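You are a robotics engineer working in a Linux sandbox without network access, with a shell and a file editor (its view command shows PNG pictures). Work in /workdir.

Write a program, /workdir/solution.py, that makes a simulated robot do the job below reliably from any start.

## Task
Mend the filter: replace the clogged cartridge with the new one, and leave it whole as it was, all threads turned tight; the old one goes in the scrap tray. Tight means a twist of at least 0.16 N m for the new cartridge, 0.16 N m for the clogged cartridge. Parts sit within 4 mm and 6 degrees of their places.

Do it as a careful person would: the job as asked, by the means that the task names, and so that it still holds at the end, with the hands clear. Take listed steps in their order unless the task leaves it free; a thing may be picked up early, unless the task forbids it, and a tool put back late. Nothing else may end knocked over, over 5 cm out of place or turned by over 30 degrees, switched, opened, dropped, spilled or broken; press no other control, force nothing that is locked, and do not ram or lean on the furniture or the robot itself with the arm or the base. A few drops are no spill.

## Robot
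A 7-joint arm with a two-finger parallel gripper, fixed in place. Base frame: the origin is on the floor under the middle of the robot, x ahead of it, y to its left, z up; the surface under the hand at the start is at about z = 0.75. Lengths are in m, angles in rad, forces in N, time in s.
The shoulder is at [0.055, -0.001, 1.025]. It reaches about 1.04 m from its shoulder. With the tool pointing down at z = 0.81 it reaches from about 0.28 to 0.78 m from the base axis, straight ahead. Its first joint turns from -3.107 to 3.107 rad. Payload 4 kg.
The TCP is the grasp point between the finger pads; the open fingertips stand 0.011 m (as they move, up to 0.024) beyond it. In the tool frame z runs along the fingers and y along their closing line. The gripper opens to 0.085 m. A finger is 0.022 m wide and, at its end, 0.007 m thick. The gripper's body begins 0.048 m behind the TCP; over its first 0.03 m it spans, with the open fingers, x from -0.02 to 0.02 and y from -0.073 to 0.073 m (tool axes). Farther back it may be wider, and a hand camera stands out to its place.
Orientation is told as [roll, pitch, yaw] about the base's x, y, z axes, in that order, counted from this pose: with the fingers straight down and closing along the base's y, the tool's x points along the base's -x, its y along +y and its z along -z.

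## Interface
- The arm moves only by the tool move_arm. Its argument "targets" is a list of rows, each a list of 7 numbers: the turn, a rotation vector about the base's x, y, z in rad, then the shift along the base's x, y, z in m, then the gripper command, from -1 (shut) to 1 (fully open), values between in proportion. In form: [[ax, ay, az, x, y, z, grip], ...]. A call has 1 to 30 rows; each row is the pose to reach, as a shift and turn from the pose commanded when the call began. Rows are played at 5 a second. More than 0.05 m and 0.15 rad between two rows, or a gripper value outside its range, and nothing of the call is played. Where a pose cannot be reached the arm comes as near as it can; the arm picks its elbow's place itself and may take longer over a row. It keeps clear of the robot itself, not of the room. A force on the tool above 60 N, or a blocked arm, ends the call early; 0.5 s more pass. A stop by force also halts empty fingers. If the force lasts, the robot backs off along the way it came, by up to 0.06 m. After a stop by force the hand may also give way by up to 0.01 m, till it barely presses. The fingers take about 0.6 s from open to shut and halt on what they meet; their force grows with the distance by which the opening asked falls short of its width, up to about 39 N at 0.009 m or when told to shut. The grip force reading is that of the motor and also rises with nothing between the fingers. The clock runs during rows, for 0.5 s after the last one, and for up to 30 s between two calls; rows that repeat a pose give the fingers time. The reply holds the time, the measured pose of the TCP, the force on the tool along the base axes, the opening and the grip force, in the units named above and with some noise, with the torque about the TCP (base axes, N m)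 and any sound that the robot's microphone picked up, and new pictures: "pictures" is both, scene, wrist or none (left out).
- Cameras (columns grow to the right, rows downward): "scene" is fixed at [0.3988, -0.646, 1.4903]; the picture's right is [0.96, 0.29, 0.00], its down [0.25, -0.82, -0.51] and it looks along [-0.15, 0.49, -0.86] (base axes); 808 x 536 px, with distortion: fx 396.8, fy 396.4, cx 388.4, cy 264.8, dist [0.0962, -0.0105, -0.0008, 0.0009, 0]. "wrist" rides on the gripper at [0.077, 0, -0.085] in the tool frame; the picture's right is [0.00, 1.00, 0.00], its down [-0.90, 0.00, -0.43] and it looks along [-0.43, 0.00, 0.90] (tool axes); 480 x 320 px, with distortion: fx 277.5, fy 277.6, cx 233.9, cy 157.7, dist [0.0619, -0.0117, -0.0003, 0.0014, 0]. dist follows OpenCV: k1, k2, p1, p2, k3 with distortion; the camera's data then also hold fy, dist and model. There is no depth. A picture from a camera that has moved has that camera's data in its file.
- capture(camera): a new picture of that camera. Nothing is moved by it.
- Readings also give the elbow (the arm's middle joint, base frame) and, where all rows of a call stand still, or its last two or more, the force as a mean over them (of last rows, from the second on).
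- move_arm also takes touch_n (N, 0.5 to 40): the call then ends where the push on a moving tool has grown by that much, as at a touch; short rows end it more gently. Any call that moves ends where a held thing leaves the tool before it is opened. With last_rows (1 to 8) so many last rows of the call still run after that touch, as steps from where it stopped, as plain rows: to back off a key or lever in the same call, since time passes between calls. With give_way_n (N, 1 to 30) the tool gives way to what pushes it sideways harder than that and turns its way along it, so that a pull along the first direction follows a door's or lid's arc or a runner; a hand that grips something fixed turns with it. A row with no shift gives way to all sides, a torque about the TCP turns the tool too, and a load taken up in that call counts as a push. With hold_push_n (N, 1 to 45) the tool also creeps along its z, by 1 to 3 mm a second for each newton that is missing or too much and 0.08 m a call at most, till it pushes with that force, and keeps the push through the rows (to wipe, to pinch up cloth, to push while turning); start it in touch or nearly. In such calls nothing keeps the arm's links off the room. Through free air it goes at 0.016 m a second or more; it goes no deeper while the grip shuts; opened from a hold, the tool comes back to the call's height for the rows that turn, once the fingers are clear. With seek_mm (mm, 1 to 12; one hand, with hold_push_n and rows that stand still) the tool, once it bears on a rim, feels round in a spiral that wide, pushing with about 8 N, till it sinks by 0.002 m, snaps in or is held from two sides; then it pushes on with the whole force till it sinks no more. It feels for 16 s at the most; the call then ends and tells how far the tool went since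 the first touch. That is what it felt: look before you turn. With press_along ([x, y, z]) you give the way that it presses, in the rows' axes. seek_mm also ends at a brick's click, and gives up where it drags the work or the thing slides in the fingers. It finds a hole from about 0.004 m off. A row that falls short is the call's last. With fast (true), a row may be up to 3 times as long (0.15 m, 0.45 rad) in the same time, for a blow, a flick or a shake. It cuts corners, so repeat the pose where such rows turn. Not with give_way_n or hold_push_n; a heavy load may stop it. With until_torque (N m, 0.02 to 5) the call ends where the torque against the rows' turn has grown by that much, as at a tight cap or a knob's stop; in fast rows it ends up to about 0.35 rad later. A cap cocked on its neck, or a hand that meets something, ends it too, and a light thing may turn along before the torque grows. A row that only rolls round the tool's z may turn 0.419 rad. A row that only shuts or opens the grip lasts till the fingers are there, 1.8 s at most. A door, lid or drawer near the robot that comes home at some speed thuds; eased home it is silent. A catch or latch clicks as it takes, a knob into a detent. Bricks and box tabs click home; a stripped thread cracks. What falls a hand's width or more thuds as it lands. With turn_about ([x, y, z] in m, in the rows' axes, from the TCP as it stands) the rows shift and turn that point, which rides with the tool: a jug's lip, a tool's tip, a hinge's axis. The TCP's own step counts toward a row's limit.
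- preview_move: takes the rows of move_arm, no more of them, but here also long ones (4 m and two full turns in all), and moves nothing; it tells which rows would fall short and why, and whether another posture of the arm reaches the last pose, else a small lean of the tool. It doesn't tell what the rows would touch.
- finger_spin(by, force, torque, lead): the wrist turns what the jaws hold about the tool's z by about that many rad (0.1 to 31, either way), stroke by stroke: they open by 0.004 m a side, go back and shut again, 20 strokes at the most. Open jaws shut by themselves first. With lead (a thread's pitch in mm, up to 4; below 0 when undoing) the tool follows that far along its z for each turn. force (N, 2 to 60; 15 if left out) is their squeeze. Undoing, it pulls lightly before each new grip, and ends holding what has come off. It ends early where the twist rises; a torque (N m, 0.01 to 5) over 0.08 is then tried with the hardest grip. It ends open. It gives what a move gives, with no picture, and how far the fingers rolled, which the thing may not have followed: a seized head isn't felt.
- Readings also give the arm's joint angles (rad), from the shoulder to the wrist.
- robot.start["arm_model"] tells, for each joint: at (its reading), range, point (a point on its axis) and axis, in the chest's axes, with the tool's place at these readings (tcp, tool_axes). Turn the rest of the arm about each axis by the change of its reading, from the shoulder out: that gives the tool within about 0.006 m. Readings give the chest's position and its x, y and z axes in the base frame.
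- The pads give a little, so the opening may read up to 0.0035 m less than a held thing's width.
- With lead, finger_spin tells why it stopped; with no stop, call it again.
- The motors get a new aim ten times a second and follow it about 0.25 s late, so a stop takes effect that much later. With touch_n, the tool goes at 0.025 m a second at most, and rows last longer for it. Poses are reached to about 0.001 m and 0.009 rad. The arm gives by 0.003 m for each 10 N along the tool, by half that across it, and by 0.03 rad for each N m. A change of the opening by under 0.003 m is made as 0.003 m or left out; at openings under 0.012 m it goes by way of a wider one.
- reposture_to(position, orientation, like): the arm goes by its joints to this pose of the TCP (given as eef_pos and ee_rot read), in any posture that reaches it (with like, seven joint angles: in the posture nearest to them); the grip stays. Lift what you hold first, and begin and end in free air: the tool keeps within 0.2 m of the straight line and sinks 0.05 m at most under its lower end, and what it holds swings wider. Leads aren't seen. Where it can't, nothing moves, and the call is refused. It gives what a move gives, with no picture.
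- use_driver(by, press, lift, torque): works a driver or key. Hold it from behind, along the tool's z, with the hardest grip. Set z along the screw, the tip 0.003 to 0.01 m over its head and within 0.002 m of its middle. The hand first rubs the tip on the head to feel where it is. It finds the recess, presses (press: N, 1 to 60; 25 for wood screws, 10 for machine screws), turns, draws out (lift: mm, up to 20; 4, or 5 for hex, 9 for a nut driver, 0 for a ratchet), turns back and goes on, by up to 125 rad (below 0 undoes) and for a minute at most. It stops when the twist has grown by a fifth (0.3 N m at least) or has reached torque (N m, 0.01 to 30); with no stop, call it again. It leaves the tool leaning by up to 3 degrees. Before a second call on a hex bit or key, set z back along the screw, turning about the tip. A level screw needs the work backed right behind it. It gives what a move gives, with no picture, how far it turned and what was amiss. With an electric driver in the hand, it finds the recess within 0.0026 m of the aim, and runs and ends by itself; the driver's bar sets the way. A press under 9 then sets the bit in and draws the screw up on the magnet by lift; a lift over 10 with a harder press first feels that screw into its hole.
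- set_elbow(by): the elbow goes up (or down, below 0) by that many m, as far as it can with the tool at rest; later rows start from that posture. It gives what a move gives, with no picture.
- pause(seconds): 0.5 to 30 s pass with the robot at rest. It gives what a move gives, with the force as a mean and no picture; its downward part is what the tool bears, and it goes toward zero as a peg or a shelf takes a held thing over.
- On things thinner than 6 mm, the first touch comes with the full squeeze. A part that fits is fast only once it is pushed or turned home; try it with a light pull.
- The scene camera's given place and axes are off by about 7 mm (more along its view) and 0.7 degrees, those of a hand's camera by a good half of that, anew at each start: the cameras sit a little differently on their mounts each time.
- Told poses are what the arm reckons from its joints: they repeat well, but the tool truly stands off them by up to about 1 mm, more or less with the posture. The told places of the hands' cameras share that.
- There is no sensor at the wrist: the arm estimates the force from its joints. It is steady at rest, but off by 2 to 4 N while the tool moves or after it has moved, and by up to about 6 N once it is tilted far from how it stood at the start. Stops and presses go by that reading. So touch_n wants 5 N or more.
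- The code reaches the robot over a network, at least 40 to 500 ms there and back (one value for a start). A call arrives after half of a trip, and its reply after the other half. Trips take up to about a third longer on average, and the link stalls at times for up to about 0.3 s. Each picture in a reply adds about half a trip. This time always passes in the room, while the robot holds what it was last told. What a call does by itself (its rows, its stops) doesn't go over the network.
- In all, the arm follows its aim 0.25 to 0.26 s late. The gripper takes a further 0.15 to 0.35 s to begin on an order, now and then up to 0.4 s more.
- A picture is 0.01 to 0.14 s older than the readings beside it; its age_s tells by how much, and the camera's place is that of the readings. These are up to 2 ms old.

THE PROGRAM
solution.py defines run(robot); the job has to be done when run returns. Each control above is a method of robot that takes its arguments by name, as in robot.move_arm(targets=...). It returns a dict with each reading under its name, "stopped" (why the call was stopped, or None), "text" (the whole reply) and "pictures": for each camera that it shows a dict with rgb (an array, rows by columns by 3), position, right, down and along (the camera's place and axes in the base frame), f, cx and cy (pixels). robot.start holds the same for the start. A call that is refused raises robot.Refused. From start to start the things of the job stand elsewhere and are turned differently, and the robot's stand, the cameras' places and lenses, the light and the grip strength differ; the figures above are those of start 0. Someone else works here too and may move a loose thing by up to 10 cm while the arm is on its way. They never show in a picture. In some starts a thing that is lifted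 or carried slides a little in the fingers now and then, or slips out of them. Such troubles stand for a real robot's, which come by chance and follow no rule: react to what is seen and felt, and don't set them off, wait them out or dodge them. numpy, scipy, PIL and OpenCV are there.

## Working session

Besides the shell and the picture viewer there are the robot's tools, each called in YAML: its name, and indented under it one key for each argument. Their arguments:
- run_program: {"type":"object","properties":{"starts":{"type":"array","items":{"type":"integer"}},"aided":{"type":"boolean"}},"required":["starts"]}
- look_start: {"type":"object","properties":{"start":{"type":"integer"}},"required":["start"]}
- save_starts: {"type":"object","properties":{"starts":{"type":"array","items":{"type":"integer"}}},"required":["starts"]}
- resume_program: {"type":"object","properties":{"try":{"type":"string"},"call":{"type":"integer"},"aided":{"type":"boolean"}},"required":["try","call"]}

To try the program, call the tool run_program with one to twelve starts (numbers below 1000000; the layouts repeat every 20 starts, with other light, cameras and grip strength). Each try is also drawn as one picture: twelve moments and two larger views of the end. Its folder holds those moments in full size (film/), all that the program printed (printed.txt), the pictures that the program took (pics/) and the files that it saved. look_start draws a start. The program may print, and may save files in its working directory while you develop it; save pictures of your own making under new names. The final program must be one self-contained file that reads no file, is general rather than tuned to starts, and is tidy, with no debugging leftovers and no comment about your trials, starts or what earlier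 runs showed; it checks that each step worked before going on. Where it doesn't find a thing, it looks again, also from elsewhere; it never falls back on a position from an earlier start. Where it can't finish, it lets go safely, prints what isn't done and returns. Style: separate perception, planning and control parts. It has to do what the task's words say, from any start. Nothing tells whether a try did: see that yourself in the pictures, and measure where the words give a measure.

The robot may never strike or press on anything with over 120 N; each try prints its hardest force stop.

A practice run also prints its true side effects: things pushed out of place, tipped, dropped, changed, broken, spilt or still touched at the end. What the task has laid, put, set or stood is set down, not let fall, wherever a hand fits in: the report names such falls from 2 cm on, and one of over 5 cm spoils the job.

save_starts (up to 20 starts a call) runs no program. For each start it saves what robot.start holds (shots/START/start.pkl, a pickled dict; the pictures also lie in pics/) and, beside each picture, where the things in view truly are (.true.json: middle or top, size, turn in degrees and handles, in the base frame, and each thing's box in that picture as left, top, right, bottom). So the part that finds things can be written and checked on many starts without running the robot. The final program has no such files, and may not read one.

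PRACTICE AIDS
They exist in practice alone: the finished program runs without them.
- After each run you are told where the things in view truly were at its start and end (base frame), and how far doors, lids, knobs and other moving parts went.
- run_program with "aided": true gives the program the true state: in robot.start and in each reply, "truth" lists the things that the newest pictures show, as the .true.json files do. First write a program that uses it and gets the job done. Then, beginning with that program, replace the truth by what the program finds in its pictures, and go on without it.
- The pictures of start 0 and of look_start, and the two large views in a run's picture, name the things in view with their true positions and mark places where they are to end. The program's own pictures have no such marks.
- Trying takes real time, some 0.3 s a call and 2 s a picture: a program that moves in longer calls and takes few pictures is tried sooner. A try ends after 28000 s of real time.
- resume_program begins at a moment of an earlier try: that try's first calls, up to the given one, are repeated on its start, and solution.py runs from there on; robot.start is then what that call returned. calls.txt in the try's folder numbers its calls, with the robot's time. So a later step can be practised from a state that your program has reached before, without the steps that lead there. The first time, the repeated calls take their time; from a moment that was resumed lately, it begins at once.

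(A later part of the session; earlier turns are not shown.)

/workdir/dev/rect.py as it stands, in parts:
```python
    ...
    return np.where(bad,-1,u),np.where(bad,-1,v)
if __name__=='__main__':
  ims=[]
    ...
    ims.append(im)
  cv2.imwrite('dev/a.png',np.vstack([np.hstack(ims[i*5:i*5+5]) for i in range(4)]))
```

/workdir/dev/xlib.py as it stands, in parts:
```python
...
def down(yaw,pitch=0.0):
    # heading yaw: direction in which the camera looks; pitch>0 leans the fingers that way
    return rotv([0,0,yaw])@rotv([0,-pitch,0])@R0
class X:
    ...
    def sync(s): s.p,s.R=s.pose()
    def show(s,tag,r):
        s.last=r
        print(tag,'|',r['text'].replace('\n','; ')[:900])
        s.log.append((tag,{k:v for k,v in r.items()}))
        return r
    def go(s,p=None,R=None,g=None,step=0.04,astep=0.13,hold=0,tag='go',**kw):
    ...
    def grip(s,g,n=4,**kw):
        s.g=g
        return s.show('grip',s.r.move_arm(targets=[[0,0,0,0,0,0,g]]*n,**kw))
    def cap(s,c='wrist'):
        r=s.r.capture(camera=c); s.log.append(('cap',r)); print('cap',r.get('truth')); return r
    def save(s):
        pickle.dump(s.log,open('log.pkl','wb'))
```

```bash
cd /workdir; ls -R runs/003_start0 | head -60; cut -c1-330 runs/003_start0/printed.txt; cat runs/003_start0/calls.txt | cut -c1-200
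```

```text
runs/003_start0:
calls.txt
film
film.png
log.pkl
pics
printed.txt
solution.py

runs/003_start0/film:
00_0s.png
01_3s.png
02_8s.png
03_8s.png
04_10s.png
05_12s.png
06_14s.png
07_18s.png
08_24s.png
09_24s.png
10_26s.png
11_29s.png

runs/003_start0/pics:
000_scene.json
000_scene.png
000_wrist.json
000_wrist.png
001_scene.json
001_scene.png
001_wrist.json
001_wrist.png
002_wrist.json
002_wrist.png
003_wrist.json
003_wrist.png
005_scene.json
005_scene.png
005_wrist.json
005_wrist.png
006_scene.json
006_scene.png
006_wrist.json
006_wrist.png
007_scene.json
007_scene.png
007_wrist.json
007_wrist.png
009_scene.json
009_scene.png
009_wrist.json
009_wrist.png
012_scene.json
012_scene.png
012_wrist.json
012_wrist.png
013_scene.json
013_scene.png
013_wrist.json
013_wrist.png
go | time: 2.6; eef_pos: [0.3017, -0.5126, 1.1192]; ee_rot: [0.002, 0.0, -1.12]; force: [0.2, 0.4, 1.0]; torque: [0.1, 0.07, -0.01]; grip_width: 0.0851; grip_force: 0.0; joint angles: [-1.047, 0.67, 0.248, 0.67, -0.161, 1.815, -3.056]; elbow: [0.1861, -0.2299, 1.3539]; joints allow a turn about the tool's z of: [0.0, -6.283]; ch
go | time: 4.2; eef_pos: [0.3027, -0.5116, 0.9996]; ee_rot: [0.0, 0.003, -1.121]; force: [0.8, 1.1, -0.9]; torque: [-0.06, 0.06, 0.04]; grip_width: 0.0851; grip_force: 0.0; joint angles: [-1.002, 0.658, 0.265, 1.08, -0.162, 1.424, -3.025]; elbow: [0.195, -0.2209, 1.3571]; joints allow a turn about the tool's z of: [0.175, -6.283
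go | time: 7.6; eef_pos: [0.3024, -0.5117, 0.9333]; ee_rot: [0.0, 0.002, -1.121]; force: [1.4, 0.9, 1.0]; torque: [-0.1, 0.32, 0.18]; grip_width: 0.0851; grip_force: 0.0; joint angles: [-0.97, 0.705, 0.309, 1.22, -0.209, 1.25, -2.985]; elbow: [0.21, -0.229, 1.3441]; joints allow a turn about the tool's z of: [0.524, -6.283]; che
grip | time: 9.9; eef_pos: [0.3023, -0.5117, 0.9341]; ee_rot: [0.002, 0.002, -1.121]; force: [1.1, 1.2, 0.7]; mean force: [1.29, 1.04, 0.78]; torque: [-0.23, 0.29, 0.22]; grip_width: 0.0357; grip_force: 38.6; joint angles: [-0.972, 0.703, 0.309, 1.22, -0.209, 1.25, -2.985]; elbow: [0.21, -0.229, 1.3441]; joints allow a turn abou
go | time: 12.0; eef_pos: [0.3024, -0.5113, 0.96]; ee_rot: [0.002, 0.002, -1.121]; force: [1.4, 0.2, -6.6]; mean force: [1.17, 0.12, -6.4]; torque: [-0.01, 0.15, -0.05]; grip_width: 0.0357; grip_force: 38.8; joint angles: [-0.969, 0.682, 0.319, 1.173, -0.208, 1.318, -2.99]; elbow: [0.206, -0.2229, 1.3501]; joints allow a turn ab
go | time: 14.0; eef_pos: [0.3896, -0.3028, 0.9602]; ee_rot: [0.002, 0.002, -1.122]; force: [0.0, -0.6, -7.0]; torque: [0.15, 0.13, 0.0]; grip_width: 0.0357; grip_force: 38.9; joint angles: [-0.037, 0.6, 1.141, 1.656, -0.571, 1.264, -2.971]; elbow: [0.3018, -0.0181, 1.369]; joints allow a turn about the tool's z of: [0.524, -6.2
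go | time: 16.2; eef_pos: [0.3898, -0.303, 0.8298]; ee_rot: [0.002, 0.003, -1.121]; force: [-0.2, 1.4, -4.3]; mean force: [0.22, 0.91, -4.95]; torque: [-0.07, 0.1, 0.05]; grip_width: 0.0357; grip_force: 38.6; joint angles: [-0.106, 0.81, 1.038, 1.833, -0.829, 1.011, -2.765]; elbow: [0.366, -0.0412, 1.3109]; joints allow a turn a
go | time: 18.5; eef_pos: [0.39, -0.3033, 0.8017]; ee_rot: [0.002, 0.002, -1.121]; force: [-0.4, 0.1, -5.5]; torque: [0.19, -0.05, 0.0]; grip_width: 0.0357; grip_force: 39.1; joint angles: [-0.133, 0.855, 0.993, 1.85, -0.885, 0.958, -2.726]; elbow: [0.377, -0.0508, 1.2969]; joints allow a turn about the tool's z of: [0.524, -6.2
pause | time: 20.3; eef_pos: [0.3899, -0.3025, 0.8018]; ee_rot: [0.002, 0.002, -1.121]; force: [0.1, -0.3, -6.4]; mean force: [0.13, -0.24, -6.3]; torque: [0.06, -0.03, 0.02]; grip_width: 0.0357; grip_force: 38.7; joint angles: [-0.131, 0.853, 0.993, 1.854, -0.885, 0.956, -2.726]; elbow: [0.377, -0.0502, 1.2969]; chest position:
grip | time: 22.4; eef_pos: [0.3903, -0.303, 0.8022]; ee_rot: [0.002, 0.0, -1.121]; force: [-0.2, -0.3, -0.5]; mean force: [-0.42, -0.21, -1.11]; torque: [0.07, -0.01, 0.01]; grip_width: 0.0847; grip_force: 0.1; joint angles: [-0.131, 0.853, 0.993, 1.852, -0.887, 0.956, -2.726]; elbow: [0.377, -0.0502, 1.2969]; joints allow a tu
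go | time: 24.0; eef_pos: [0.3891, -0.3026, 1.0005]; ee_rot: [0.002, -0.002, -1.122]; force: [1.7, -0.6, 0.7]; torque: [0.14, 0.33, -0.08]; grip_width: 0.0847; grip_force: 0.1; joint angles: [0.028, 0.618, 1.306, 1.583, -0.604, 1.407, -2.932]; elbow: [0.309, -0.0029, 1.364]; joints allow a turn about the tool's z of: [0.524, -6.
go | time: 26.1; eef_pos: [0.3013, -0.5114, 1.049]; ee_rot: [0.002, 0.005, -1.12]; force: [0.8, 1.0, -1.1]; torque: [-0.04, 0.17, -0.07]; grip_width: 0.0847; grip_force: 0.1; joint angles: [-0.698, 0.792, 1.119, 0.962, -0.703, 1.724, -2.721]; elbow: [0.287, -0.2021, 1.3159]; joints allow a turn about the tool's z of: [0.349, -6.
go | time: 27.5; eef_pos: [0.3014, -0.5116, 0.9497]; ee_rot: [0.002, 0.0, -1.12]; force: [1.1, 0.6, 0.1]; torque: [-0.01, 0.26, 0.05]; grip_width: 0.0847; grip_force: 0.0; joint angles: [-0.635, 0.867, 1.108, 1.213, -0.757, 1.482, -2.627]; elbow: [0.3159, -0.2001, 1.2921]; joints allow a turn about the tool's z of: [0.524, -6.28
go | time: 28.6; eef_pos: [0.2804, -0.466, 0.9505]; ee_rot: [0.002, -0.003, -1.121]; force: [1.9, -1.4, 0.8]; torque: [0.19, 0.31, 0.11]; grip_width: 0.0847; grip_force: 0.1; joint angles: [-0.531, 0.775, 1.15, 1.431, -0.71, 1.386, -2.564]; elbow: [0.313, -0.159, 1.3211]; joints allow a turn about the tool's z of: [0.698, -6.283
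1 2.6 s move_arm
2 4.2 s move_arm
3 7.6 s move_arm
4 9.9 s move_arm
5 12.0 s move_arm
6 14.0 s move_arm
7 16.2 s move_arm
8 18.5 s move_arm
9 20.3 s pause
10 22.4 s move_arm
11 24.0 s move_arm
12 26.1 s move_arm
13 27.5 s move_arm
14 28.6 s move_arm
```

View /workdir/runs/003_start0/film.png

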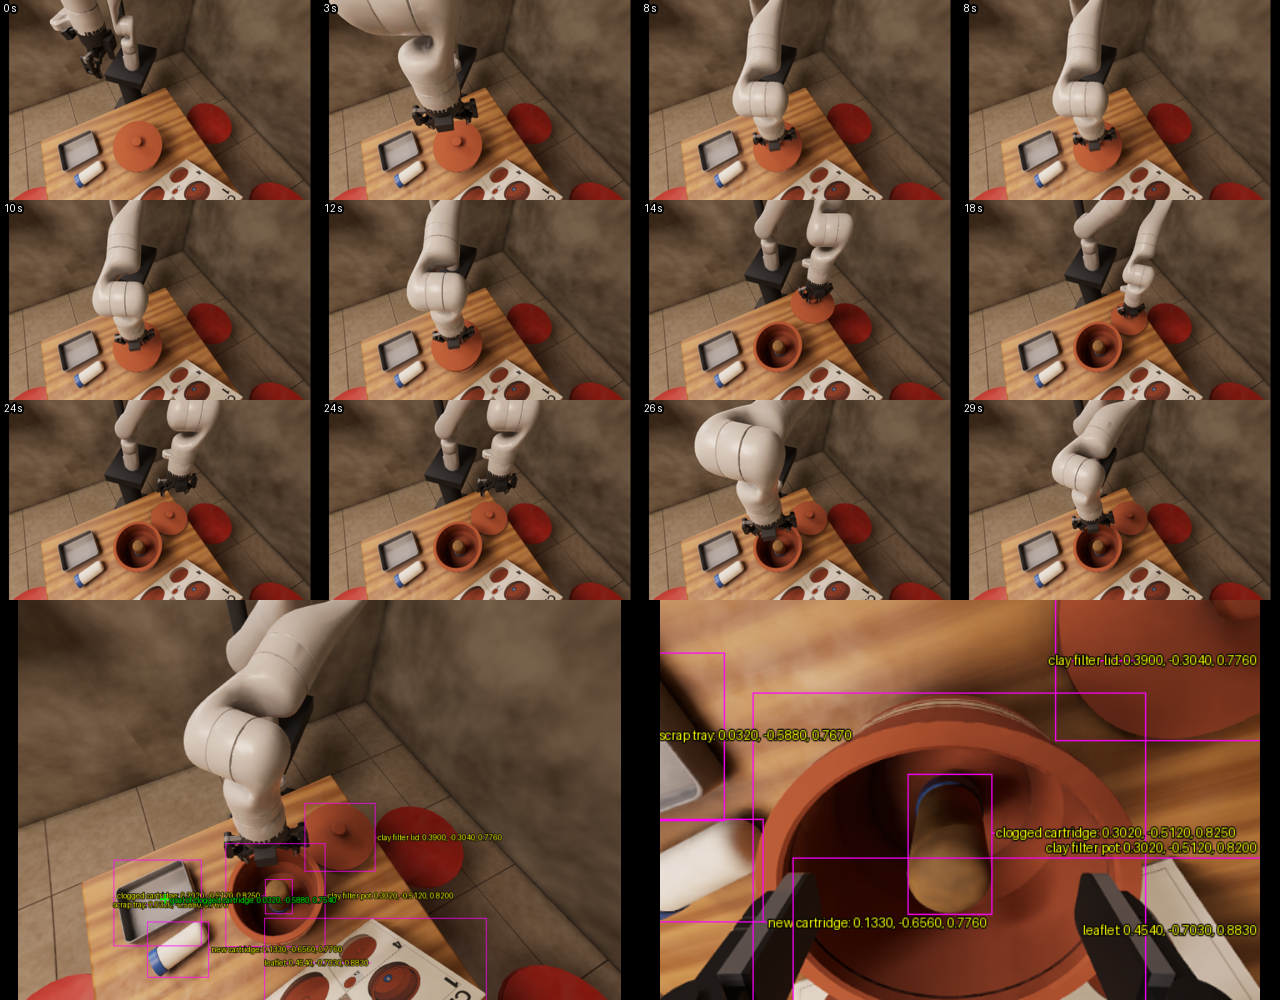

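```bash
cd /workdir; cat > dev/e2.py <<'E'
def run(robot):
    x=X(robot)
    try:
        c=np.array([0.302,-0.512]); az=np.arctan2(c[1],c[0]-0.055)
        ex=np.array([np.cos(az),np.sin(az),0]); ey=np.array([-ex[1],ex[0],0])
        x.go([*c,0.97],down(az+np.pi/2),pictures='both')
        x.go([*c,0.865],g=0.7,pictures='both',touch_n=8)
        x.grip(-1,pictures='wrist')
        x.grip(0.6,pictures='wrist')
        for i in range(3):
            r=x.show('spin',robot.finger_spin(by=-12,force=30,lead=-2.0))
            print(r['text'])
            x.sync(); x.cap()
            if r['grip_force']>5: break
    finally:
        x.save()
E
cat dev/xlib.py dev/e2.py > solution.py
cat > dev/mont.py <<'E'
import sys,cv2,numpy as np,glob
def mont(files,cols=3,scale=1.0,out='dev/a.png'):
    ims=[]
    for f in files:
        im=cv2.imread(f)
        if im.shape[1]!=480: im=cv2.resize(im,(480,320),interpolation=cv2.INTER_AREA)
        if scale!=1: im=cv2.resize(im,None,fx=scale,fy=scale,interpolation=cv2.INTER_CUBIC if scale>1 else cv2.INTER_AREA)
        cv2.putText(im,f.split('/')[-1][:-4],(4,14),0,0.45,(0,255,0),1); ims.append(im)
    while len(ims)%cols: ims.append(ims[0]*0)
    cv2.imwrite(out,np.vstack([np.hstack(ims[i:i+cols]) for i in range(0,len(ims),cols)]))
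if __name__=='__main__':
    mont(sys.argv[3:],int(sys.argv[1]),float(sys.argv[2]))
E
python3 dev/mont.py 3 1 runs/003_start0/pics/0{01,02,03,05,06,09,12,13}_wrist.png runs/003_start0/pics/012_scene.png
```

```text
(no output)
```

resume_program:
  try: "003_start0"
  call: 13
  aided: true

```text
start 0: the program ran to its end; ended at 196 s after 10 calls; force stops 0; side effects: cf old is still touched; picture: runs/004_start0/film.png
truly, at the start (base frame, m): clay filter pot middle [0.302, -0.512, 0.82], turned -135.0 degrees; clay filter lid middle [0.302, -0.512, 0.908], turned -135.0 degrees; new cartridge middle [0.133, -0.656, 0.776], turned 54.0 degrees; scrap tray top [0.032, -0.588, 0.754], turned -134.0 degrees; scrap tray middle [0.032, -0.588, 0.767], turned -134.0 degrees
truly, at the end (base frame, m): clay filter pot middle [0.302, -0.512, 0.82], turned -135.0 degrees; clay filter lid middle [0.39, -0.304, 0.776], turned -135.0 degrees; new cartridge middle [0.133, -0.656, 0.776], turned 54.0 degrees; clogged cartridge middle [0.301, -0.512, 0.835], turned -37.0 degrees; scrap tray top [0.032, -0.588, 0.754], turned -134.0 degrees; leaflet middle [0.454, -0.703, 0.883], turned -130.0 degrees; scrap tray middle [0.032, -0.588, 0.767], turned -134.0 degrees
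054, 0.107], 'yaw': 54.0, 'tilt': 92, 'foot_top_z': [0.747, 0.804]}, {'name': 'clogged cartridge', 'centre': [0.302, -0.512, 0.83], 'size': [0.054, 0.054, 0.107], 'yaw': 143.0, 'tilt': 0, 'foot_top_z': [0.776, 0.883]}, {'name': 'scrap tray', 'top': [0.032, -0.588, 0.754], 'size': [0.144, 0.124], 'yaw': -134.0}, {'name': 'leaflet', 'centre': [0.454, -0.703, 0.883], 'size': [0.42, 0.193, 0.265], 'yaw': -130.0, 'tilt': 0, 'foot_top_z': [0.75, 1.015]}, {'name': 'scrap tray', 'centre': [0.032, -0.588, 0.767], 'size': [0.15, 0.13, 0.035], 'yaw': -134.0, 'tilt': 0, 'foot_top_z': [0.75, 0.785]}]
spin | time: 195.6; eef_pos: [0.3031, -0.5117, 0.8791]; ee_rot: [-0.007, -0.007, -1.012]; force: [0.0, 0.8, -2.7]; torque: [-0.11, -0.2, -0.05]; grip_width: 0.049; grip_force: 38.6; joint angles: [-1.405, 0.817, -0.545, 1.292, 0.435, 1.143, 2.953]; elbow: [0.104, -0.3009, 1.315]; chest position: [0.0001, -0.0, 1.0245]; chest axes: [[1.0, 0.0, 0.0], [0.0, 1.0, 0.0], [0.0, 0.0, 1.0]]; fingers rolled: -3.142; strokes: 2; stopped: it has come off its thread and is still held
time: 195.6
eef_pos: [0.3031, -0.5117, 0.8791]
ee_rot: [-0.007, -0.007, -1.012]
force: [0.0, 0.8, -2.7]
torque: [-0.11, -0.2, -0.05]
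grip_width: 0.049
grip_force: 38.6
joint angles: [-1.405, 0.817, -0.545, 1.292, 0.435, 1.143, 2.953]
elbow: [0.104, -0.3009, 1.315]
chest position: [0.0001, -0.0, 1.0245]
chest axes: [[1.0, 0.0, 0.0], [0.0, 1.0, 0.0], [0.0, 0.0, 1.0]]
fingers rolled: -3.142
strokes: 2
stopped: it has come off its thread and is still held
cap [{'name': 'clay filter pot', 'centre': [0.302, -0.512, 0.82], 'size': [0.194, 0.194, 0.14], 'yaw': -135.0, 'tilt': 0, 'foot_top_z': [0.75, 0.89]}, {'name': 'clay filter lid', 'centre': [0.39, -0.304, 0.776], 'size': [0.194, 0.194, 0.053], 'yaw': -135.0, 'tilt': 0, 'foot_top_z': [0.75, 0.803]}, {'name': 'new cartridge', 'centre': [0.133, -0.656, 0.776], 'size': [0.054, 0.054, 0.107], 'yaw': 54.0, 'tilt': 92, 'foot_top_z': [0.747, 0.804]}, {'name': 'clogged cartridge', 'centre': [0.301, -0.512, 0.835], 'size': [0.054, 0.054, 0.107], 'yaw': -37.0, 'tilt': 1, 'foot_top_z': [0.781, 0.889]}, {'name': 'scrap tray', 'top': [0.032, -0.588, 0.754], 'size': [0.144, 0.124], 'yaw': -134.0}, {'name': 'leaflet', 'centre': [0.454, -0.703, 0.883], 'size': [0.42, 0.193, 0.265], 'yaw': -130.0, 'tilt': 0, 'foot_top_z': [0.75, 1.015]}, {'name': 'scrap tray', 'centre': [0.032, -0.588, 0.767], 'size': [0.15, 0.13, 0.035], 'yaw': -134.0, 'tilt': 0, 'foot_top_z': [0.75, 0.785]}]
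```

View /workdir/dev/a.png

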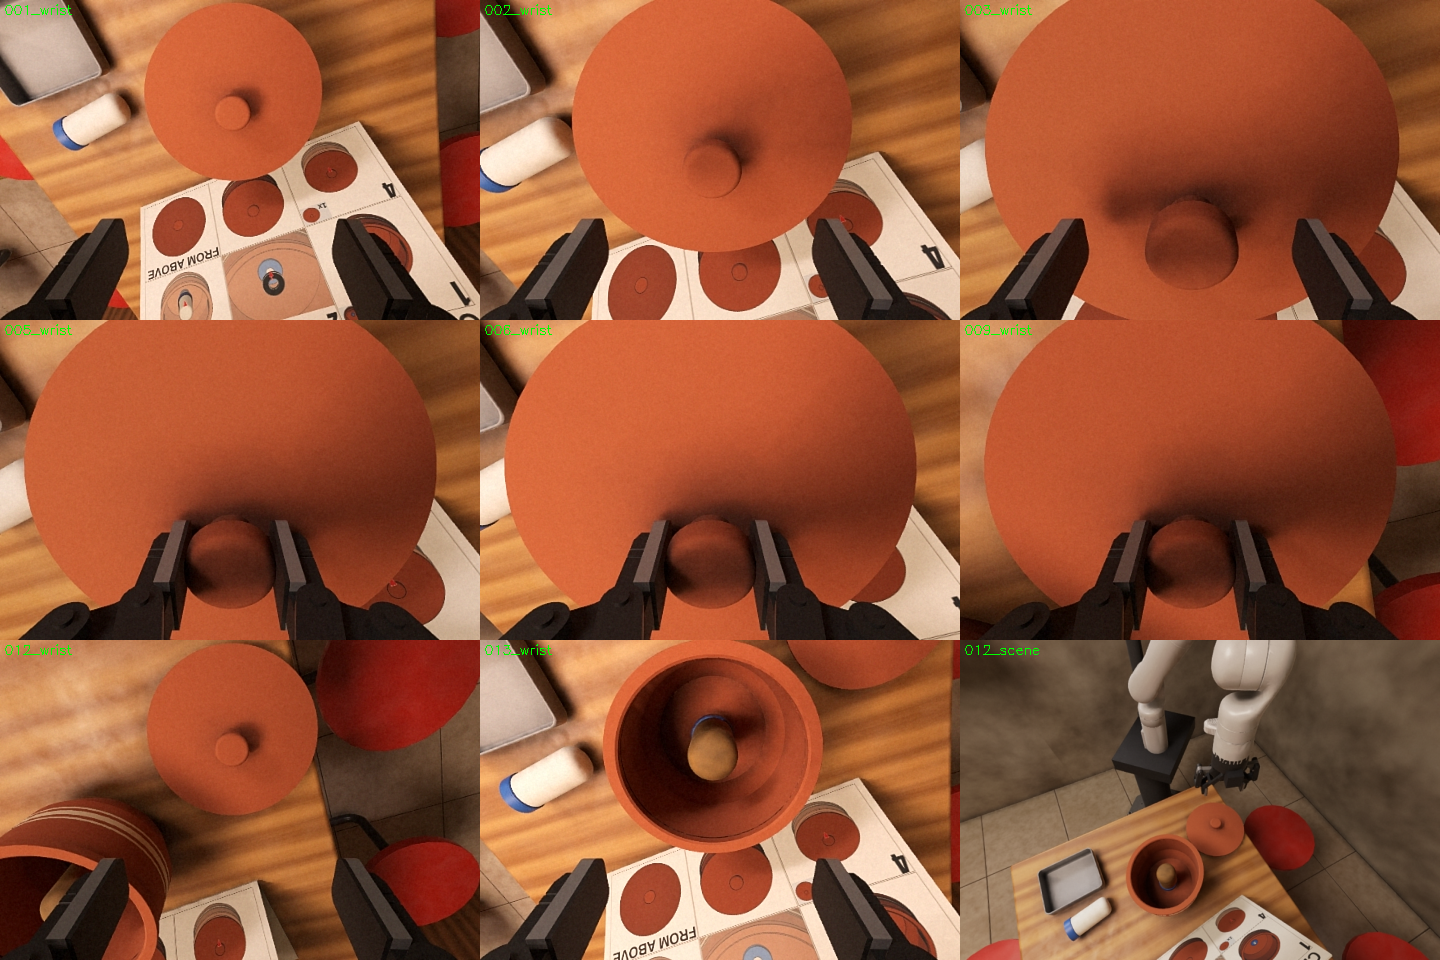

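```bash
cd /workdir; cat > dev/lg.py <<'E'
import pickle,sys
L=pickle.load(open(sys.argv[1]+'/log.pkl','rb'))
names=sys.argv[2:]
for i,(tag,r) in enumerate(L):
    keys=['time','eef_pos','ee_rot','force','mean force','torque','grip_width','grip_force','stopped']
    skip={'joint angles','elbow','chest position','chest axes','text','truth','pictures','wrist','scene'}
    print(i,tag,' '.join(f'{k}={v}' for k,v in r.items() if k not in skip and v is not None).replace(', ',','),'J7',r.get('joint angles',[0])[-1])
    for t in r.get('truth',[]) or []:
        if any(n in t['name'] for n in names) and 'centre' in t: print('        ',t['name'],t['centre'],t['yaw'],t['tilt'],t['foot_top_z'])
E
python3 dev/lg.py runs/004_start0 clog; cat runs/004_start0/calls.txt | tail -11; python3 -c "
import pickle
L=pickle.load(open('runs/004_start0/log.pkl','rb'))
for t,r in L: print(t,list(r.keys()))
" | sort | uniq
```

```text
0 go time=30.9 eef_pos=[0.303,-0.512,0.9699] ee_rot=[0.002,0.0,0.448] force=[-0.4,-0.5,-1.6] torque=[0.26,-0.02,0.05] grip_width=0.0847 grip_force=0.0 joints allow a turn about the tool's z of=[2.094,-5.061] J7 -1.234
         clogged cartridge [0.302, -0.512, 0.825] -135.0 0 [0.771, 0.878]
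1 go time=35.9 eef_pos=[0.3027,-0.5118,0.8644] ee_rot=[0.003,0.0,0.447] force=[0.5,1.7,1.6] torque=[-0.21,0.17,0.17] grip_width=0.073 grip_force=0.0 joints allow a turn about the tool's z of=[2.094,-5.236] J7 -1.159
         clogged cartridge [0.302, -0.512, 0.825] -135.0 0 [0.771, 0.878]
2 grip time=38.1 eef_pos=[0.3023,-0.5126,0.8647] ee_rot=[-0.004,0.002,0.445] force=[2.1,-3.0,-0.6] mean force=[1.45,-1.79,-0.18] torque=[0.09,0.23,0.19] grip_width=0.049 grip_force=38.7 joints allow a turn about the tool's z of=[2.094,-5.236] J7 -1.157
         clogged cartridge [0.302, -0.512, 0.825] -135.0 0 [0.771, 0.878]
3 grip time=40.1 eef_pos=[0.303,-0.5117,0.8651] ee_rot=[-0.004,0.002,0.445] force=[1.2,-1.1,-1.1] mean force=[1.13,-1.64,-0.95] torque=[0.37,0.15,-0.05] grip_width=0.0684 grip_force=0.0 joints allow a turn about the tool's z of=[2.094,-5.236] J7 -1.159
         clogged cartridge [0.302, -0.512, 0.825] -135.0 0 [0.771, 0.878]
4 spin time=110.7 eef_pos=[0.3031,-0.5124,0.8694] ee_rot=[0.005,-0.003,2.998] force=[1.0,0.7,0.4] mean force=[1.16,0.7,0.26] torque=[-0.05,0.19,-0.11] grip_width=0.0733 grip_force=0.1 fingers rolled=-12.008 strokes=6 J7 0.974
         clogged cartridge [0.302, -0.512, 0.828] -167.0 0 [0.775, 0.882]
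5 cap taken= J7 0
         clogged cartridge [0.302, -0.512, 0.828] -167.0 0 [0.775, 0.882]
6 spin time=175.0 eef_pos=[0.3035,-0.5117,0.8743] ee_rot=[-0.004,-0.006,-1.011] force=[0.3,-1.6,-0.5] mean force=[0.05,-1.86,-0.48] torque=[0.23,0.09,0.22] grip_width=0.0733 grip_force=0.1 fingers rolled=-11.694 strokes=5 J7 2.95
         clogged cartridge [0.302, -0.512, 0.83] 143.0 0 [0.776, 0.883]
7 cap taken= J7 0
         clogged cartridge [0.302, -0.512, 0.83] 143.0 0 [0.776, 0.883]
8 spin stopped=it has come off its thread and is still held time=195.6 eef_pos=[0.3031,-0.5117,0.8791] ee_rot=[-0.007,-0.007,-1.012] force=[0.0,0.8,-2.7] torque=[-0.11,-0.2,-0.05] grip_width=0.049 grip_force=38.6 fingers rolled=-3.142 strokes=2 J7 2.953
         clogged cartridge [0.301, -0.512, 0.835] -37.0 1 [0.781, 0.889]
9 cap taken= J7 0
         clogged cartridge [0.301, -0.512, 0.835] -37.0 1 [0.781, 0.889]
13 27.5 s move_arm
14 30.9 s move_arm
15 35.9 s move_arm
16 38.1 s move_arm
17 40.1 s move_arm
18 110.7 s finger_spin
19 110.9 s capture
20 175.0 s finger_spin
21 175.2 s capture
22 195.6 s finger_spin
23 195.8 s capture
cap ['stopped', 'text', 'taken', 'truth', 'pictures']
go ['stopped', 'text', 'time', 'eef_pos', 'ee_rot', 'force', 'torque', 'grip_width', 'grip_force', 'joint angles', 'elbow', "joints allow a turn about the tool's z of", 'chest position', 'chest axes', 'truth', 'pictures']
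grip ['stopped', 'text', 'time', 'eef_pos', 'ee_rot', 'force', 'mean force', 'torque', 'grip_width', 'grip_force', 'joint angles', 'elbow', "joints allow a turn about the tool's z of", 'chest position', 'chest axes', 'truth', 'pictures']
spin ['stopped', 'text', 'time', 'eef_pos', 'ee_rot', 'force', 'mean force', 'torque', 'grip_width', 'grip_force', 'joint angles', 'elbow', 'chest position', 'chest axes', 'fingers rolled', 'strokes', 'truth', 'pictures']
spin ['stopped', 'text', 'time', 'eef_pos', 'ee_rot', 'force', 'torque', 'grip_width', 'grip_force', 'joint angles', 'elbow', 'chest position', 'chest axes', 'fingers rolled', 'strokes', 'truth', 'pictures']
```

```bash
cd /workdir; cat > dev/e3.py <<'E'
def run(robot):
    x=X(robot); x.g=-1
    try:
        c=np.array([0.302,-0.512]); az=np.arctan2(c[1],c[0]-0.055)
        ex=np.array([np.cos(az),np.sin(az),0]); ey=np.array([-ex[1],ex[0],0])
        x.go([*x.p[:2],0.92],step=0.01,hold=3,pictures='wrist')
        x.go([*x.p[:2],1.02],hold=3,pictures='both')
        x.go(R=down(az-np.pi/2))
        x.go([0.032,-0.588,0.87],pictures='both',hold=3) if 0 else None
        x.go([0.032,-0.588,1.02],pictures='both')
        x.go([0.032,-0.588,0.865],hold=3,pictures='wrist')
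        x.go([0.032,-0.588,0.84],touch_n=5,step=0.003,pictures='both')
        x.show('pause',robot.pause(seconds=1))
        x.grip(1,pictures='wrist')
        x.go([0.032,-0.588,1.0],pictures='both')
        x.go([*c,1.0],pictures='both')
        h=np.array([np.cos(az-np.pi/2),np.sin(az-np.pi/2)])
        x.go([*(c+0.04*h),0.93],pictures='wrist')
        x.go([*(c+0.06*h),1.0],pictures='wrist')
        r=robot.preview_move(targets=[[0,0,0,0,-0.1,0,1],[0,0,0,0,-0.4,0,1]]); print(r)
        r=robot.preview_move(targets=[[0,0,0,0,0.05,0,1]]); print(r)
        r=robot.preview_move(targets=[[0,0,2.5,0,0.0,0,1]]); print(r)
        x.go([0.3,-0.40,1.1],down(az-np.pi))  if 0 else None
        x.go([0.33,-0.42,1.12])
        x.go(R=down(az-np.pi+0.01))
        x.go(R=down(az-np.pi,np.radians(-70)),pictures='scene')
    finally:
        x.save()
E
cat dev/xlib.py dev/e3.py > solution.py
python3 dev/mont.py 5 0.8 shots/{0..19}/pics/000_wrist.png
```

```text
(no output)
```

resume_program:
  try: "004_start0"
  call: 23
  aided: true

```text
start 0: the program ran to its end; ended at 231 s after 18 calls; force stops 0; side effects: none; picture: runs/005_start0/film.png
truly, at the start (base frame, m): clay filter pot middle [0.302, -0.512, 0.82], turned -135.0 degrees; clay filter lid middle [0.302, -0.512, 0.908], turned -135.0 degrees; new cartridge middle [0.133, -0.656, 0.776], turned 54.0 degrees; scrap tray top [0.032, -0.588, 0.754], turned -134.0 degrees; scrap tray middle [0.032, -0.588, 0.767], turned -134.0 degrees
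truly, at the end (base frame, m): clay filter pot middle [0.302, -0.512, 0.82], turned -135.0 degrees; cartridge washer middle [0.302, -0.512, 0.768], turned -135.0 degrees; clay filter lid middle [0.39, -0.304, 0.776], turned -135.0 degrees; new cartridge middle [0.133, -0.656, 0.776], turned 54.0 degrees; clogged cartridge middle [0.031, -0.588, 0.807], turned -133.0 degrees; scrap tray top [0.032, -0.588, 0.754], turned -134.0 degrees; leaflet middle [0.454, -0.703, 0.883], turned -130.0 degrees
re of the arm reaches the last pose)', 'truth': [{'name': 'clay filter pot', 'centre': [0.302, -0.512, 0.82], 'size': [0.194, 0.194, 0.14], 'yaw': -135.0, 'tilt': 0, 'foot_top_z': [0.75, 0.89]}, {'name': 'cartridge washer', 'centre': [0.302, -0.512, 0.768], 'size': [0.032, 0.032, 0.005], 'yaw': -135.0, 'tilt': 0, 'foot_top_z': [0.766, 0.771]}, {'name': 'clay filter lid', 'centre': [0.39, -0.304, 0.776], 'size': [0.194, 0.194, 0.053], 'yaw': -135.0, 'tilt': 0, 'foot_top_z': [0.75, 0.803]}, {'name': 'new cartridge', 'centre': [0.133, -0.656, 0.776], 'size': [0.054, 0.054, 0.107], 'yaw': 54.0, 'tilt': 92, 'foot_top_z': [0.747, 0.804]}, {'name': 'clogged cartridge', 'centre': [0.031, -0.588, 0.807], 'size': [0.054, 0.054, 0.107], 'yaw': -133.0, 'tilt': 0, 'foot_top_z': [0.754, 0.861]}, {'name': 'scrap tray', 'top': [0.032, -0.588, 0.754], 'size': [0.144, 0.124], 'yaw': -134.0}, {'name': 'leaflet', 'centre': [0.454, -0.703, 0.883], 'size': [0.42, 0.193, 0.265], 'yaw': -130.0, 'tilt': 0, 'foot_top_z': [0.75, 1.015]}, {'name': 'scrap tray', 'centre': [0.032, -0.588, 0.767], 'size': [0.15, 0.13, 0.035], 'yaw': -134.0, 'tilt': 0, 'foot_top_z': [0.75, 0.785]}], 'pictures': {}}
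go | time: 223.1; eef_pos: [0.3299, -0.4198, 1.1195]; ee_rot: [0.002, -0.002, -2.693]; force: [0.7, -1.0, -0.2]; torque: [0.18, 0.18, 0.11]; grip_width: 0.0851; grip_force: 0.1; joint angles: [-1.115, 0.468, -0.213, 1.025, 0.098, 1.656, 1.382]; elbow: [0.138, -0.172, 1.4011]; joints allow a turn about the tool's z of: [4.887, -1.92]; chest position: [0.0001, -0.0, 1.0245]; chest axes: [[1.0, 0.0, 0.0], [0.0, 1.0, 0.0001], [0.0, -0.0001, 1.0]]
go | time: 226.2; eef_pos: [0.3301, -0.4199, 1.1198]; ee_rot: [0.002, 0.0, 2.03]; force: [0.8, 0.4, 0.1]; torque: [0.19, 0.2, 0.02]; grip_width: 0.0851; grip_force: 0.0; joint angles: [-0.955, 0.457, 0.086, 1.026, -0.037, 1.66, -0.082]; elbow: [0.163, -0.1549, 1.402]; joints allow a turn about the tool's z of: [3.316, -3.491]; chest position: [0.0001, -0.0, 1.0245]; chest axes: [[1.0, 0.0, 0.0], [0.0, 1.0, 0.0], [0.0, 0.0, 1.0]]
go | time: 230.8; eef_pos: [0.33, -0.4198, 1.1193]; ee_rot: [0.009, 1.224, 2.03]; force: [1.9, -0.6, 0.1]; torque: [0.4, 0.09, -0.26]; grip_width: 0.0851; grip_force: 0.0; joint angles: [-0.92, -0.023, -0.084, 2.372, 2.548, 0.49, -2.702]; elbow: [0.0499, 0.005, 1.4451]; joints allow a turn about the tool's z of: [0.349, -5.76]; chest position: [0.0001, -0.0, 1.0245]; chest axes: [[1.0, 0.0, 0.0], [0.0, 1.0, 0.0], [0.0, 0.0, 1.0]]
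```

View /workdir/dev/a.png

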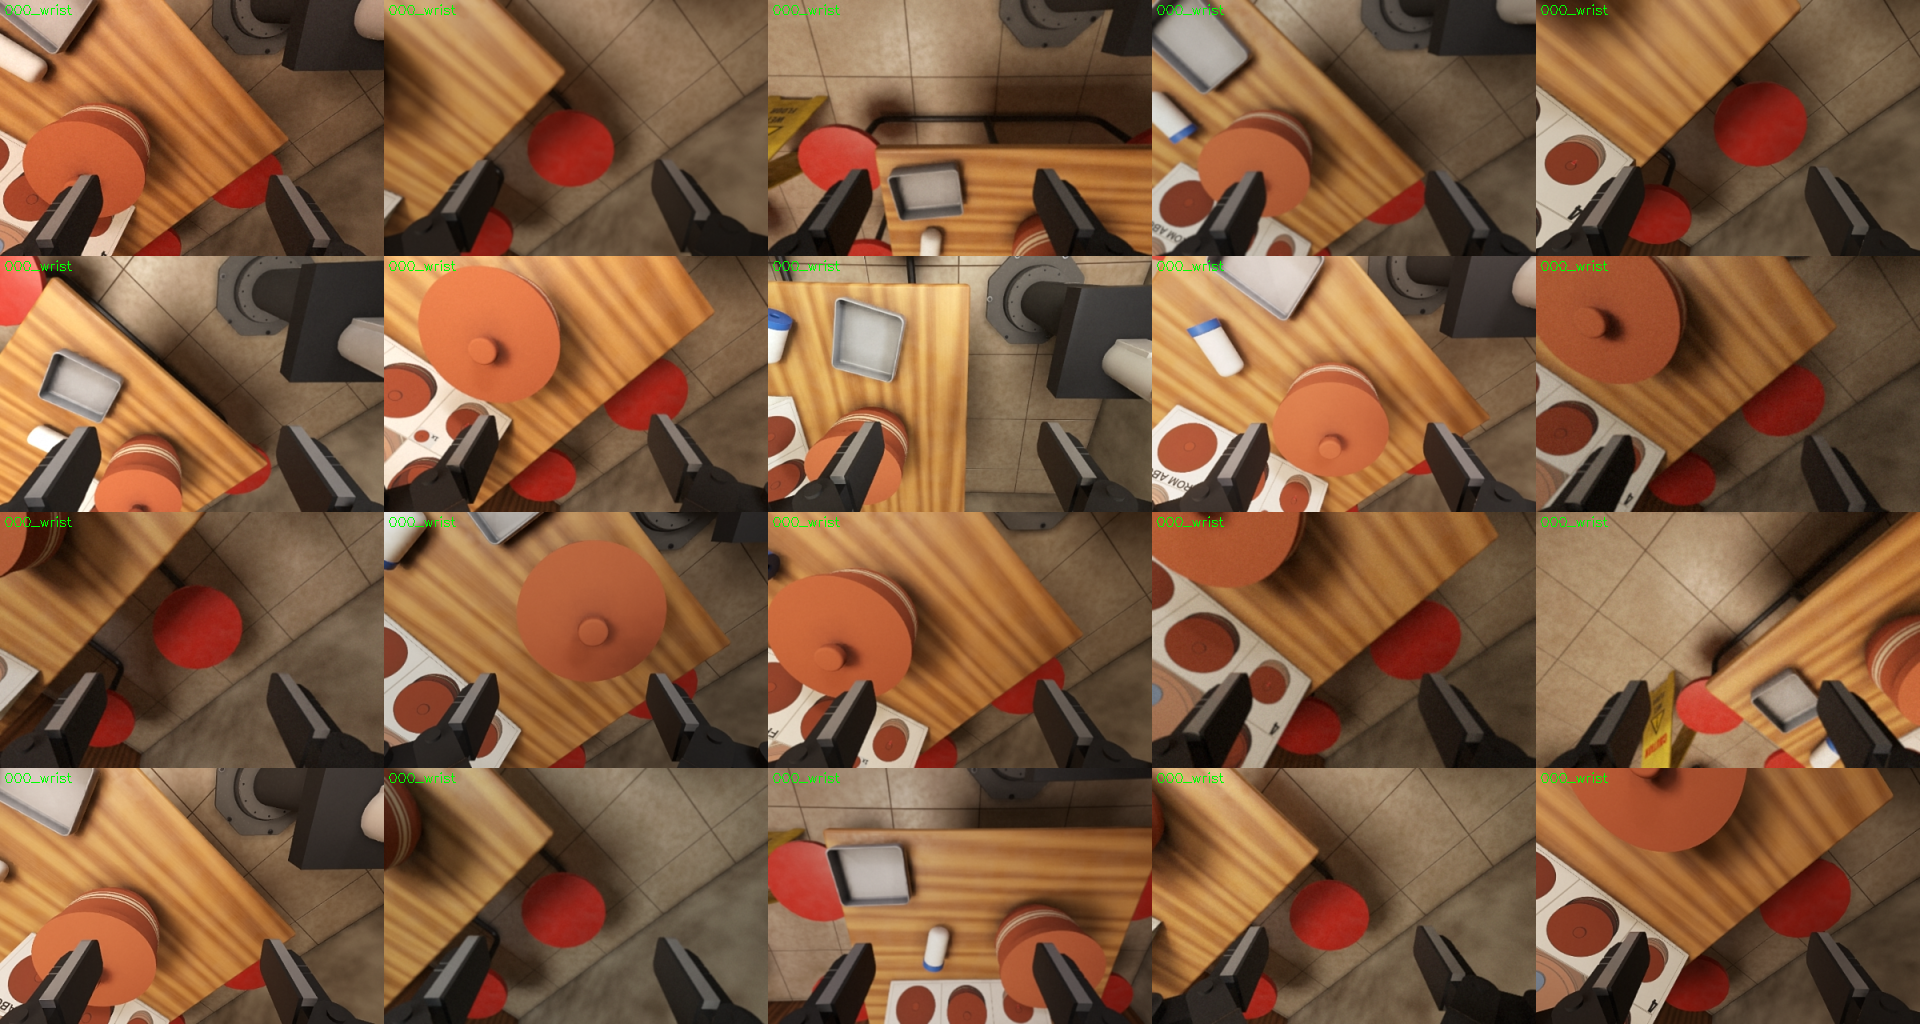

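```bash
cd /workdir; python3 dev/lg.py runs/005_start0 clog | cut -c1-250; grep -a "^{" runs/005_start0/printed.txt | sed 's/.truth.*//' ; ls runs/005_start0/pics/*.png; python3 dev/mont.py 3 1.2 $(ls runs/005_start0/pics/*wrist.png | tail -n 9)
```

```text
0 go time=198.2 eef_pos=[0.3033,-0.5117,0.9203] ee_rot=[-0.005,-0.007,-1.012] force=[0.7,0.3,-2.0] mean force=[0.6,0.48,-1.9] torque=[-0.13,0.07,-0.05] grip_width=0.049 grip_force=38.4 joints allow a turn about the tool's z of=[6.283,-0.349] J7 2.974
         clogged cartridge [0.301, -0.511, 0.876] -37.0 1 [0.822, 0.93]
1 go time=200.1 eef_pos=[0.3035,-0.512,1.0203] ee_rot=[-0.005,-0.007,-1.012] force=[0.0,-2.2,-0.8] mean force=[-0.09,-1.77,-1.08] torque=[0.44,0.03,0.08] grip_width=0.049 grip_force=38.9 joints allow a turn about the tool's z of=[6.283,-0.175] J7 3.0
         clogged cartridge [0.302, -0.512, 0.976] -37.0 1 [0.922, 1.03]
2 go time=203.6 eef_pos=[0.303,-0.5122,1.0206] ee_rot=[-0.004,0.0,-2.69] force=[1.4,-0.3,-1.4] torque=[0.17,0.22,0.03] grip_width=0.049 grip_force=38.6 joints allow a turn about the tool's z of=[5.061,-1.745] J7 1.506
         clogged cartridge [0.302, -0.512, 0.976] -133.0 0 [0.923, 1.03]
3 go time=205.8 eef_pos=[0.0324,-0.5886,1.0199] ee_rot=[-0.002,0.002,-2.693] force=[1.9,-0.6,-1.0] torque=[0.13,0.22,0.13] grip_width=0.049 grip_force=38.8 joints allow a turn about the tool's z of=[5.585,-1.222] J7 2.011
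         clogged cartridge [0.032, -0.588, 0.975] -133.0 0 [0.922, 1.029]
4 go time=208.0 eef_pos=[0.0318,-0.5881,0.8653] ee_rot=[-0.002,0.0,-2.695] force=[-0.3,0.8,-2.2] mean force=[-0.65,0.56,-2.66] torque=[-0.05,-0.1,0.04] grip_width=0.049 grip_force=38.8 joints allow a turn about the tool's z of=[5.76,-1.571] J7 1.97
         clogged cartridge [0.031, -0.587, 0.821] -133.0 0 [0.767, 0.875]
5 go stopped=stopped in row 7: the force on the tool changed by as much as was asked; the commanded pose now lies on the row's line,as far along as the tool got time=210.2 eef_pos=[0.032,-0.5883,0.8521] ee_rot=[-0.003,0.0,-2.695] force=[0.7,-1.7,-0.2
         clogged cartridge [0.032, -0.587, 0.808] -133.0 0 [0.754, 0.861]
6 pause time=212.0 eef_pos=[0.0319,-0.5885,0.8524] ee_rot=[-0.002,0.0,-2.695] force=[0.4,-1.7,-0.3] mean force=[0.63,-1.56,-0.28] torque=[0.39,0.03,0.14] grip_width=0.049 grip_force=38.7 J7 1.967
         clogged cartridge [0.031, -0.588, 0.808] -133.0 0 [0.754, 0.862]
7 grip time=214.1 eef_pos=[0.032,-0.5885,0.8523] ee_rot=[-0.002,0.0,-2.695] force=[0.8,-0.6,0.9] mean force=[0.68,-1.0,0.69] torque=[0.32,0.2,0.1] grip_width=0.0851 grip_force=0.0 joints allow a turn about the tool's z of=[5.76,-1.571] J7 1.967
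         clogged cartridge [0.031, -0.588, 0.807] -133.0 0 [0.754, 0.861]
8 go time=215.7 eef_pos=[0.0321,-0.5877,1.0005] ee_rot=[0.0,0.0,-2.695] force=[-0.8,1.3,-3.8] torque=[-0.11,-0.05,0.03] grip_width=0.0851 grip_force=0.1 joints allow a turn about the tool's z of=[5.585,-1.222] J7 1.997
         clogged cartridge [0.031, -0.588, 0.807] -133.0 0 [0.754, 0.861]
9 go time=218.1 eef_pos=[0.3017,-0.5123,0.9996] ee_rot=[-0.004,-0.002,-2.696] force=[2.3,0.7,0.3] torque=[-0.12,0.55,0.03] grip_width=0.0851 grip_force=0.0 joints allow a turn about the tool's z of=[5.061,-1.745] J7 1.499
         clogged cartridge [0.031, -0.588, 0.807] -133.0 0 [0.754, 0.861]
10 go time=219.6 eef_pos=[0.2664,-0.5294,0.9293] ee_rot=[-0.002,0.002,-2.693] force=[-0.1,-2.8,-0.5] torque=[0.57,0.07,0.11] grip_width=0.0851 grip_force=0.1 joints allow a turn about the tool's z of=[5.236,-1.92] J7 1.562
         clogged cartridge [0.031, -0.588, 0.807] -133.0 0 [0.754, 0.861]
11 go time=220.8 eef_pos=[0.248,-0.5376,1.0008] ee_rot=[0.002,0.0,-2.693] force=[0.1,0.5,-1.4] torque=[0.08,0.02,0.07] grip_width=0.0851 grip_force=0.1 joints allow a turn about the tool's z of=[5.236,-1.745] J7 1.611
         clogged cartridge [0.031, -0.588, 0.807] -133.0 0 [0.754, 0.861]
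12 go time=223.1 eef_pos=[0.3299,-0.4198,1.1195] ee_rot=[0.002,-0.002,-2.693] force=[0.7,-1.0,-0.2] torque=[0.18,0.18,0.11] grip_width=0.0851 grip_force=0.1 joints allow a turn about the tool's z of=[4.887,-1.92] J7 1.382
         clogged cartridge [0.031, -0.588, 0.807] -133.0 0 [0.754, 0.861]
13 go time=226.2 eef_pos=[0.3301,-0.4199,1.1198] ee_rot=[0.002,0.0,2.03] force=[0.8,0.4,0.1] torque=[0.19,0.2,0.02] grip_width=0.0851 grip_force=0.0 joints allow a turn about the tool's z of=[3.316,-3.491] J7 -0.082
         clogged cartridge [0.031, -0.588, 0.807] -133.0 0 [0.754, 0.861]
14 go time=230.8 eef_pos=[0.33,-0.4198,1.1193] ee_rot=[0.009,1.224,2.03] force=[1.9,-0.6,0.1] torque=[0.4,0.09,-0.26] grip_width=0.0851 grip_force=0.0 joints allow a turn about the tool's z of=[0.349,-5.76] J7 -2.702
         clogged cartridge [0.031, -0.588, 0.807] -133.0 0 [0.754, 0.861]
{'stopped': None, 'text': 'would fall short: row 2 (row 2: joint 4 at its end (1 is at the shoulder); short by 0.286 m and 0.0 rad; no clear posture reaches the last pose from here)', 'would fall short': 'row 2 (row 2: joint 4 at its end (1 is at the shoulder); short by 0.286 m and 0.0 rad; no clear posture reaches the last pose from here)', 
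{'stopped': None, 'text': 'every row is in reach', 'every row is in reach': '', 
{'stopped': None, 'text': 'would fall short: row 1 (row 1: joint 6, 7 at its end (1 is at the shoulder); short by 0.001 m and 0.436 rad; another posture of the arm reaches the last pose)', 'would fall short': 'row 1 (row 1: joint 6, 7 at its end (1 is at the shoulder); short by 0.001 m and 0.436 rad; another posture of the arm reaches the last pose)', 
runs/005_start0/pics/034_wrist.png
runs/005_start0/pics/035_wrist.png
runs/005_start0/pics/036_scene.png
runs/005_start0/pics/036_wrist.png
runs/005_start0/pics/038_scene.png
runs/005_start0/pics/038_wrist.png
runs/005_start0/pics/039_wrist.png
runs/005_start0/pics/040_scene.png
runs/005_start0/pics/040_wrist.png
runs/005_start0/pics/042_wrist.png
runs/005_start0/pics/043_scene.png
runs/005_start0/pics/043_wrist.png
runs/005_start0/pics/044_scene.png
runs/005_start0/pics/044_wrist.png
runs/005_start0/pics/045_wrist.png
runs/005_start0/pics/046_wrist.png
runs/005_start0/pics/052_scene.png
```

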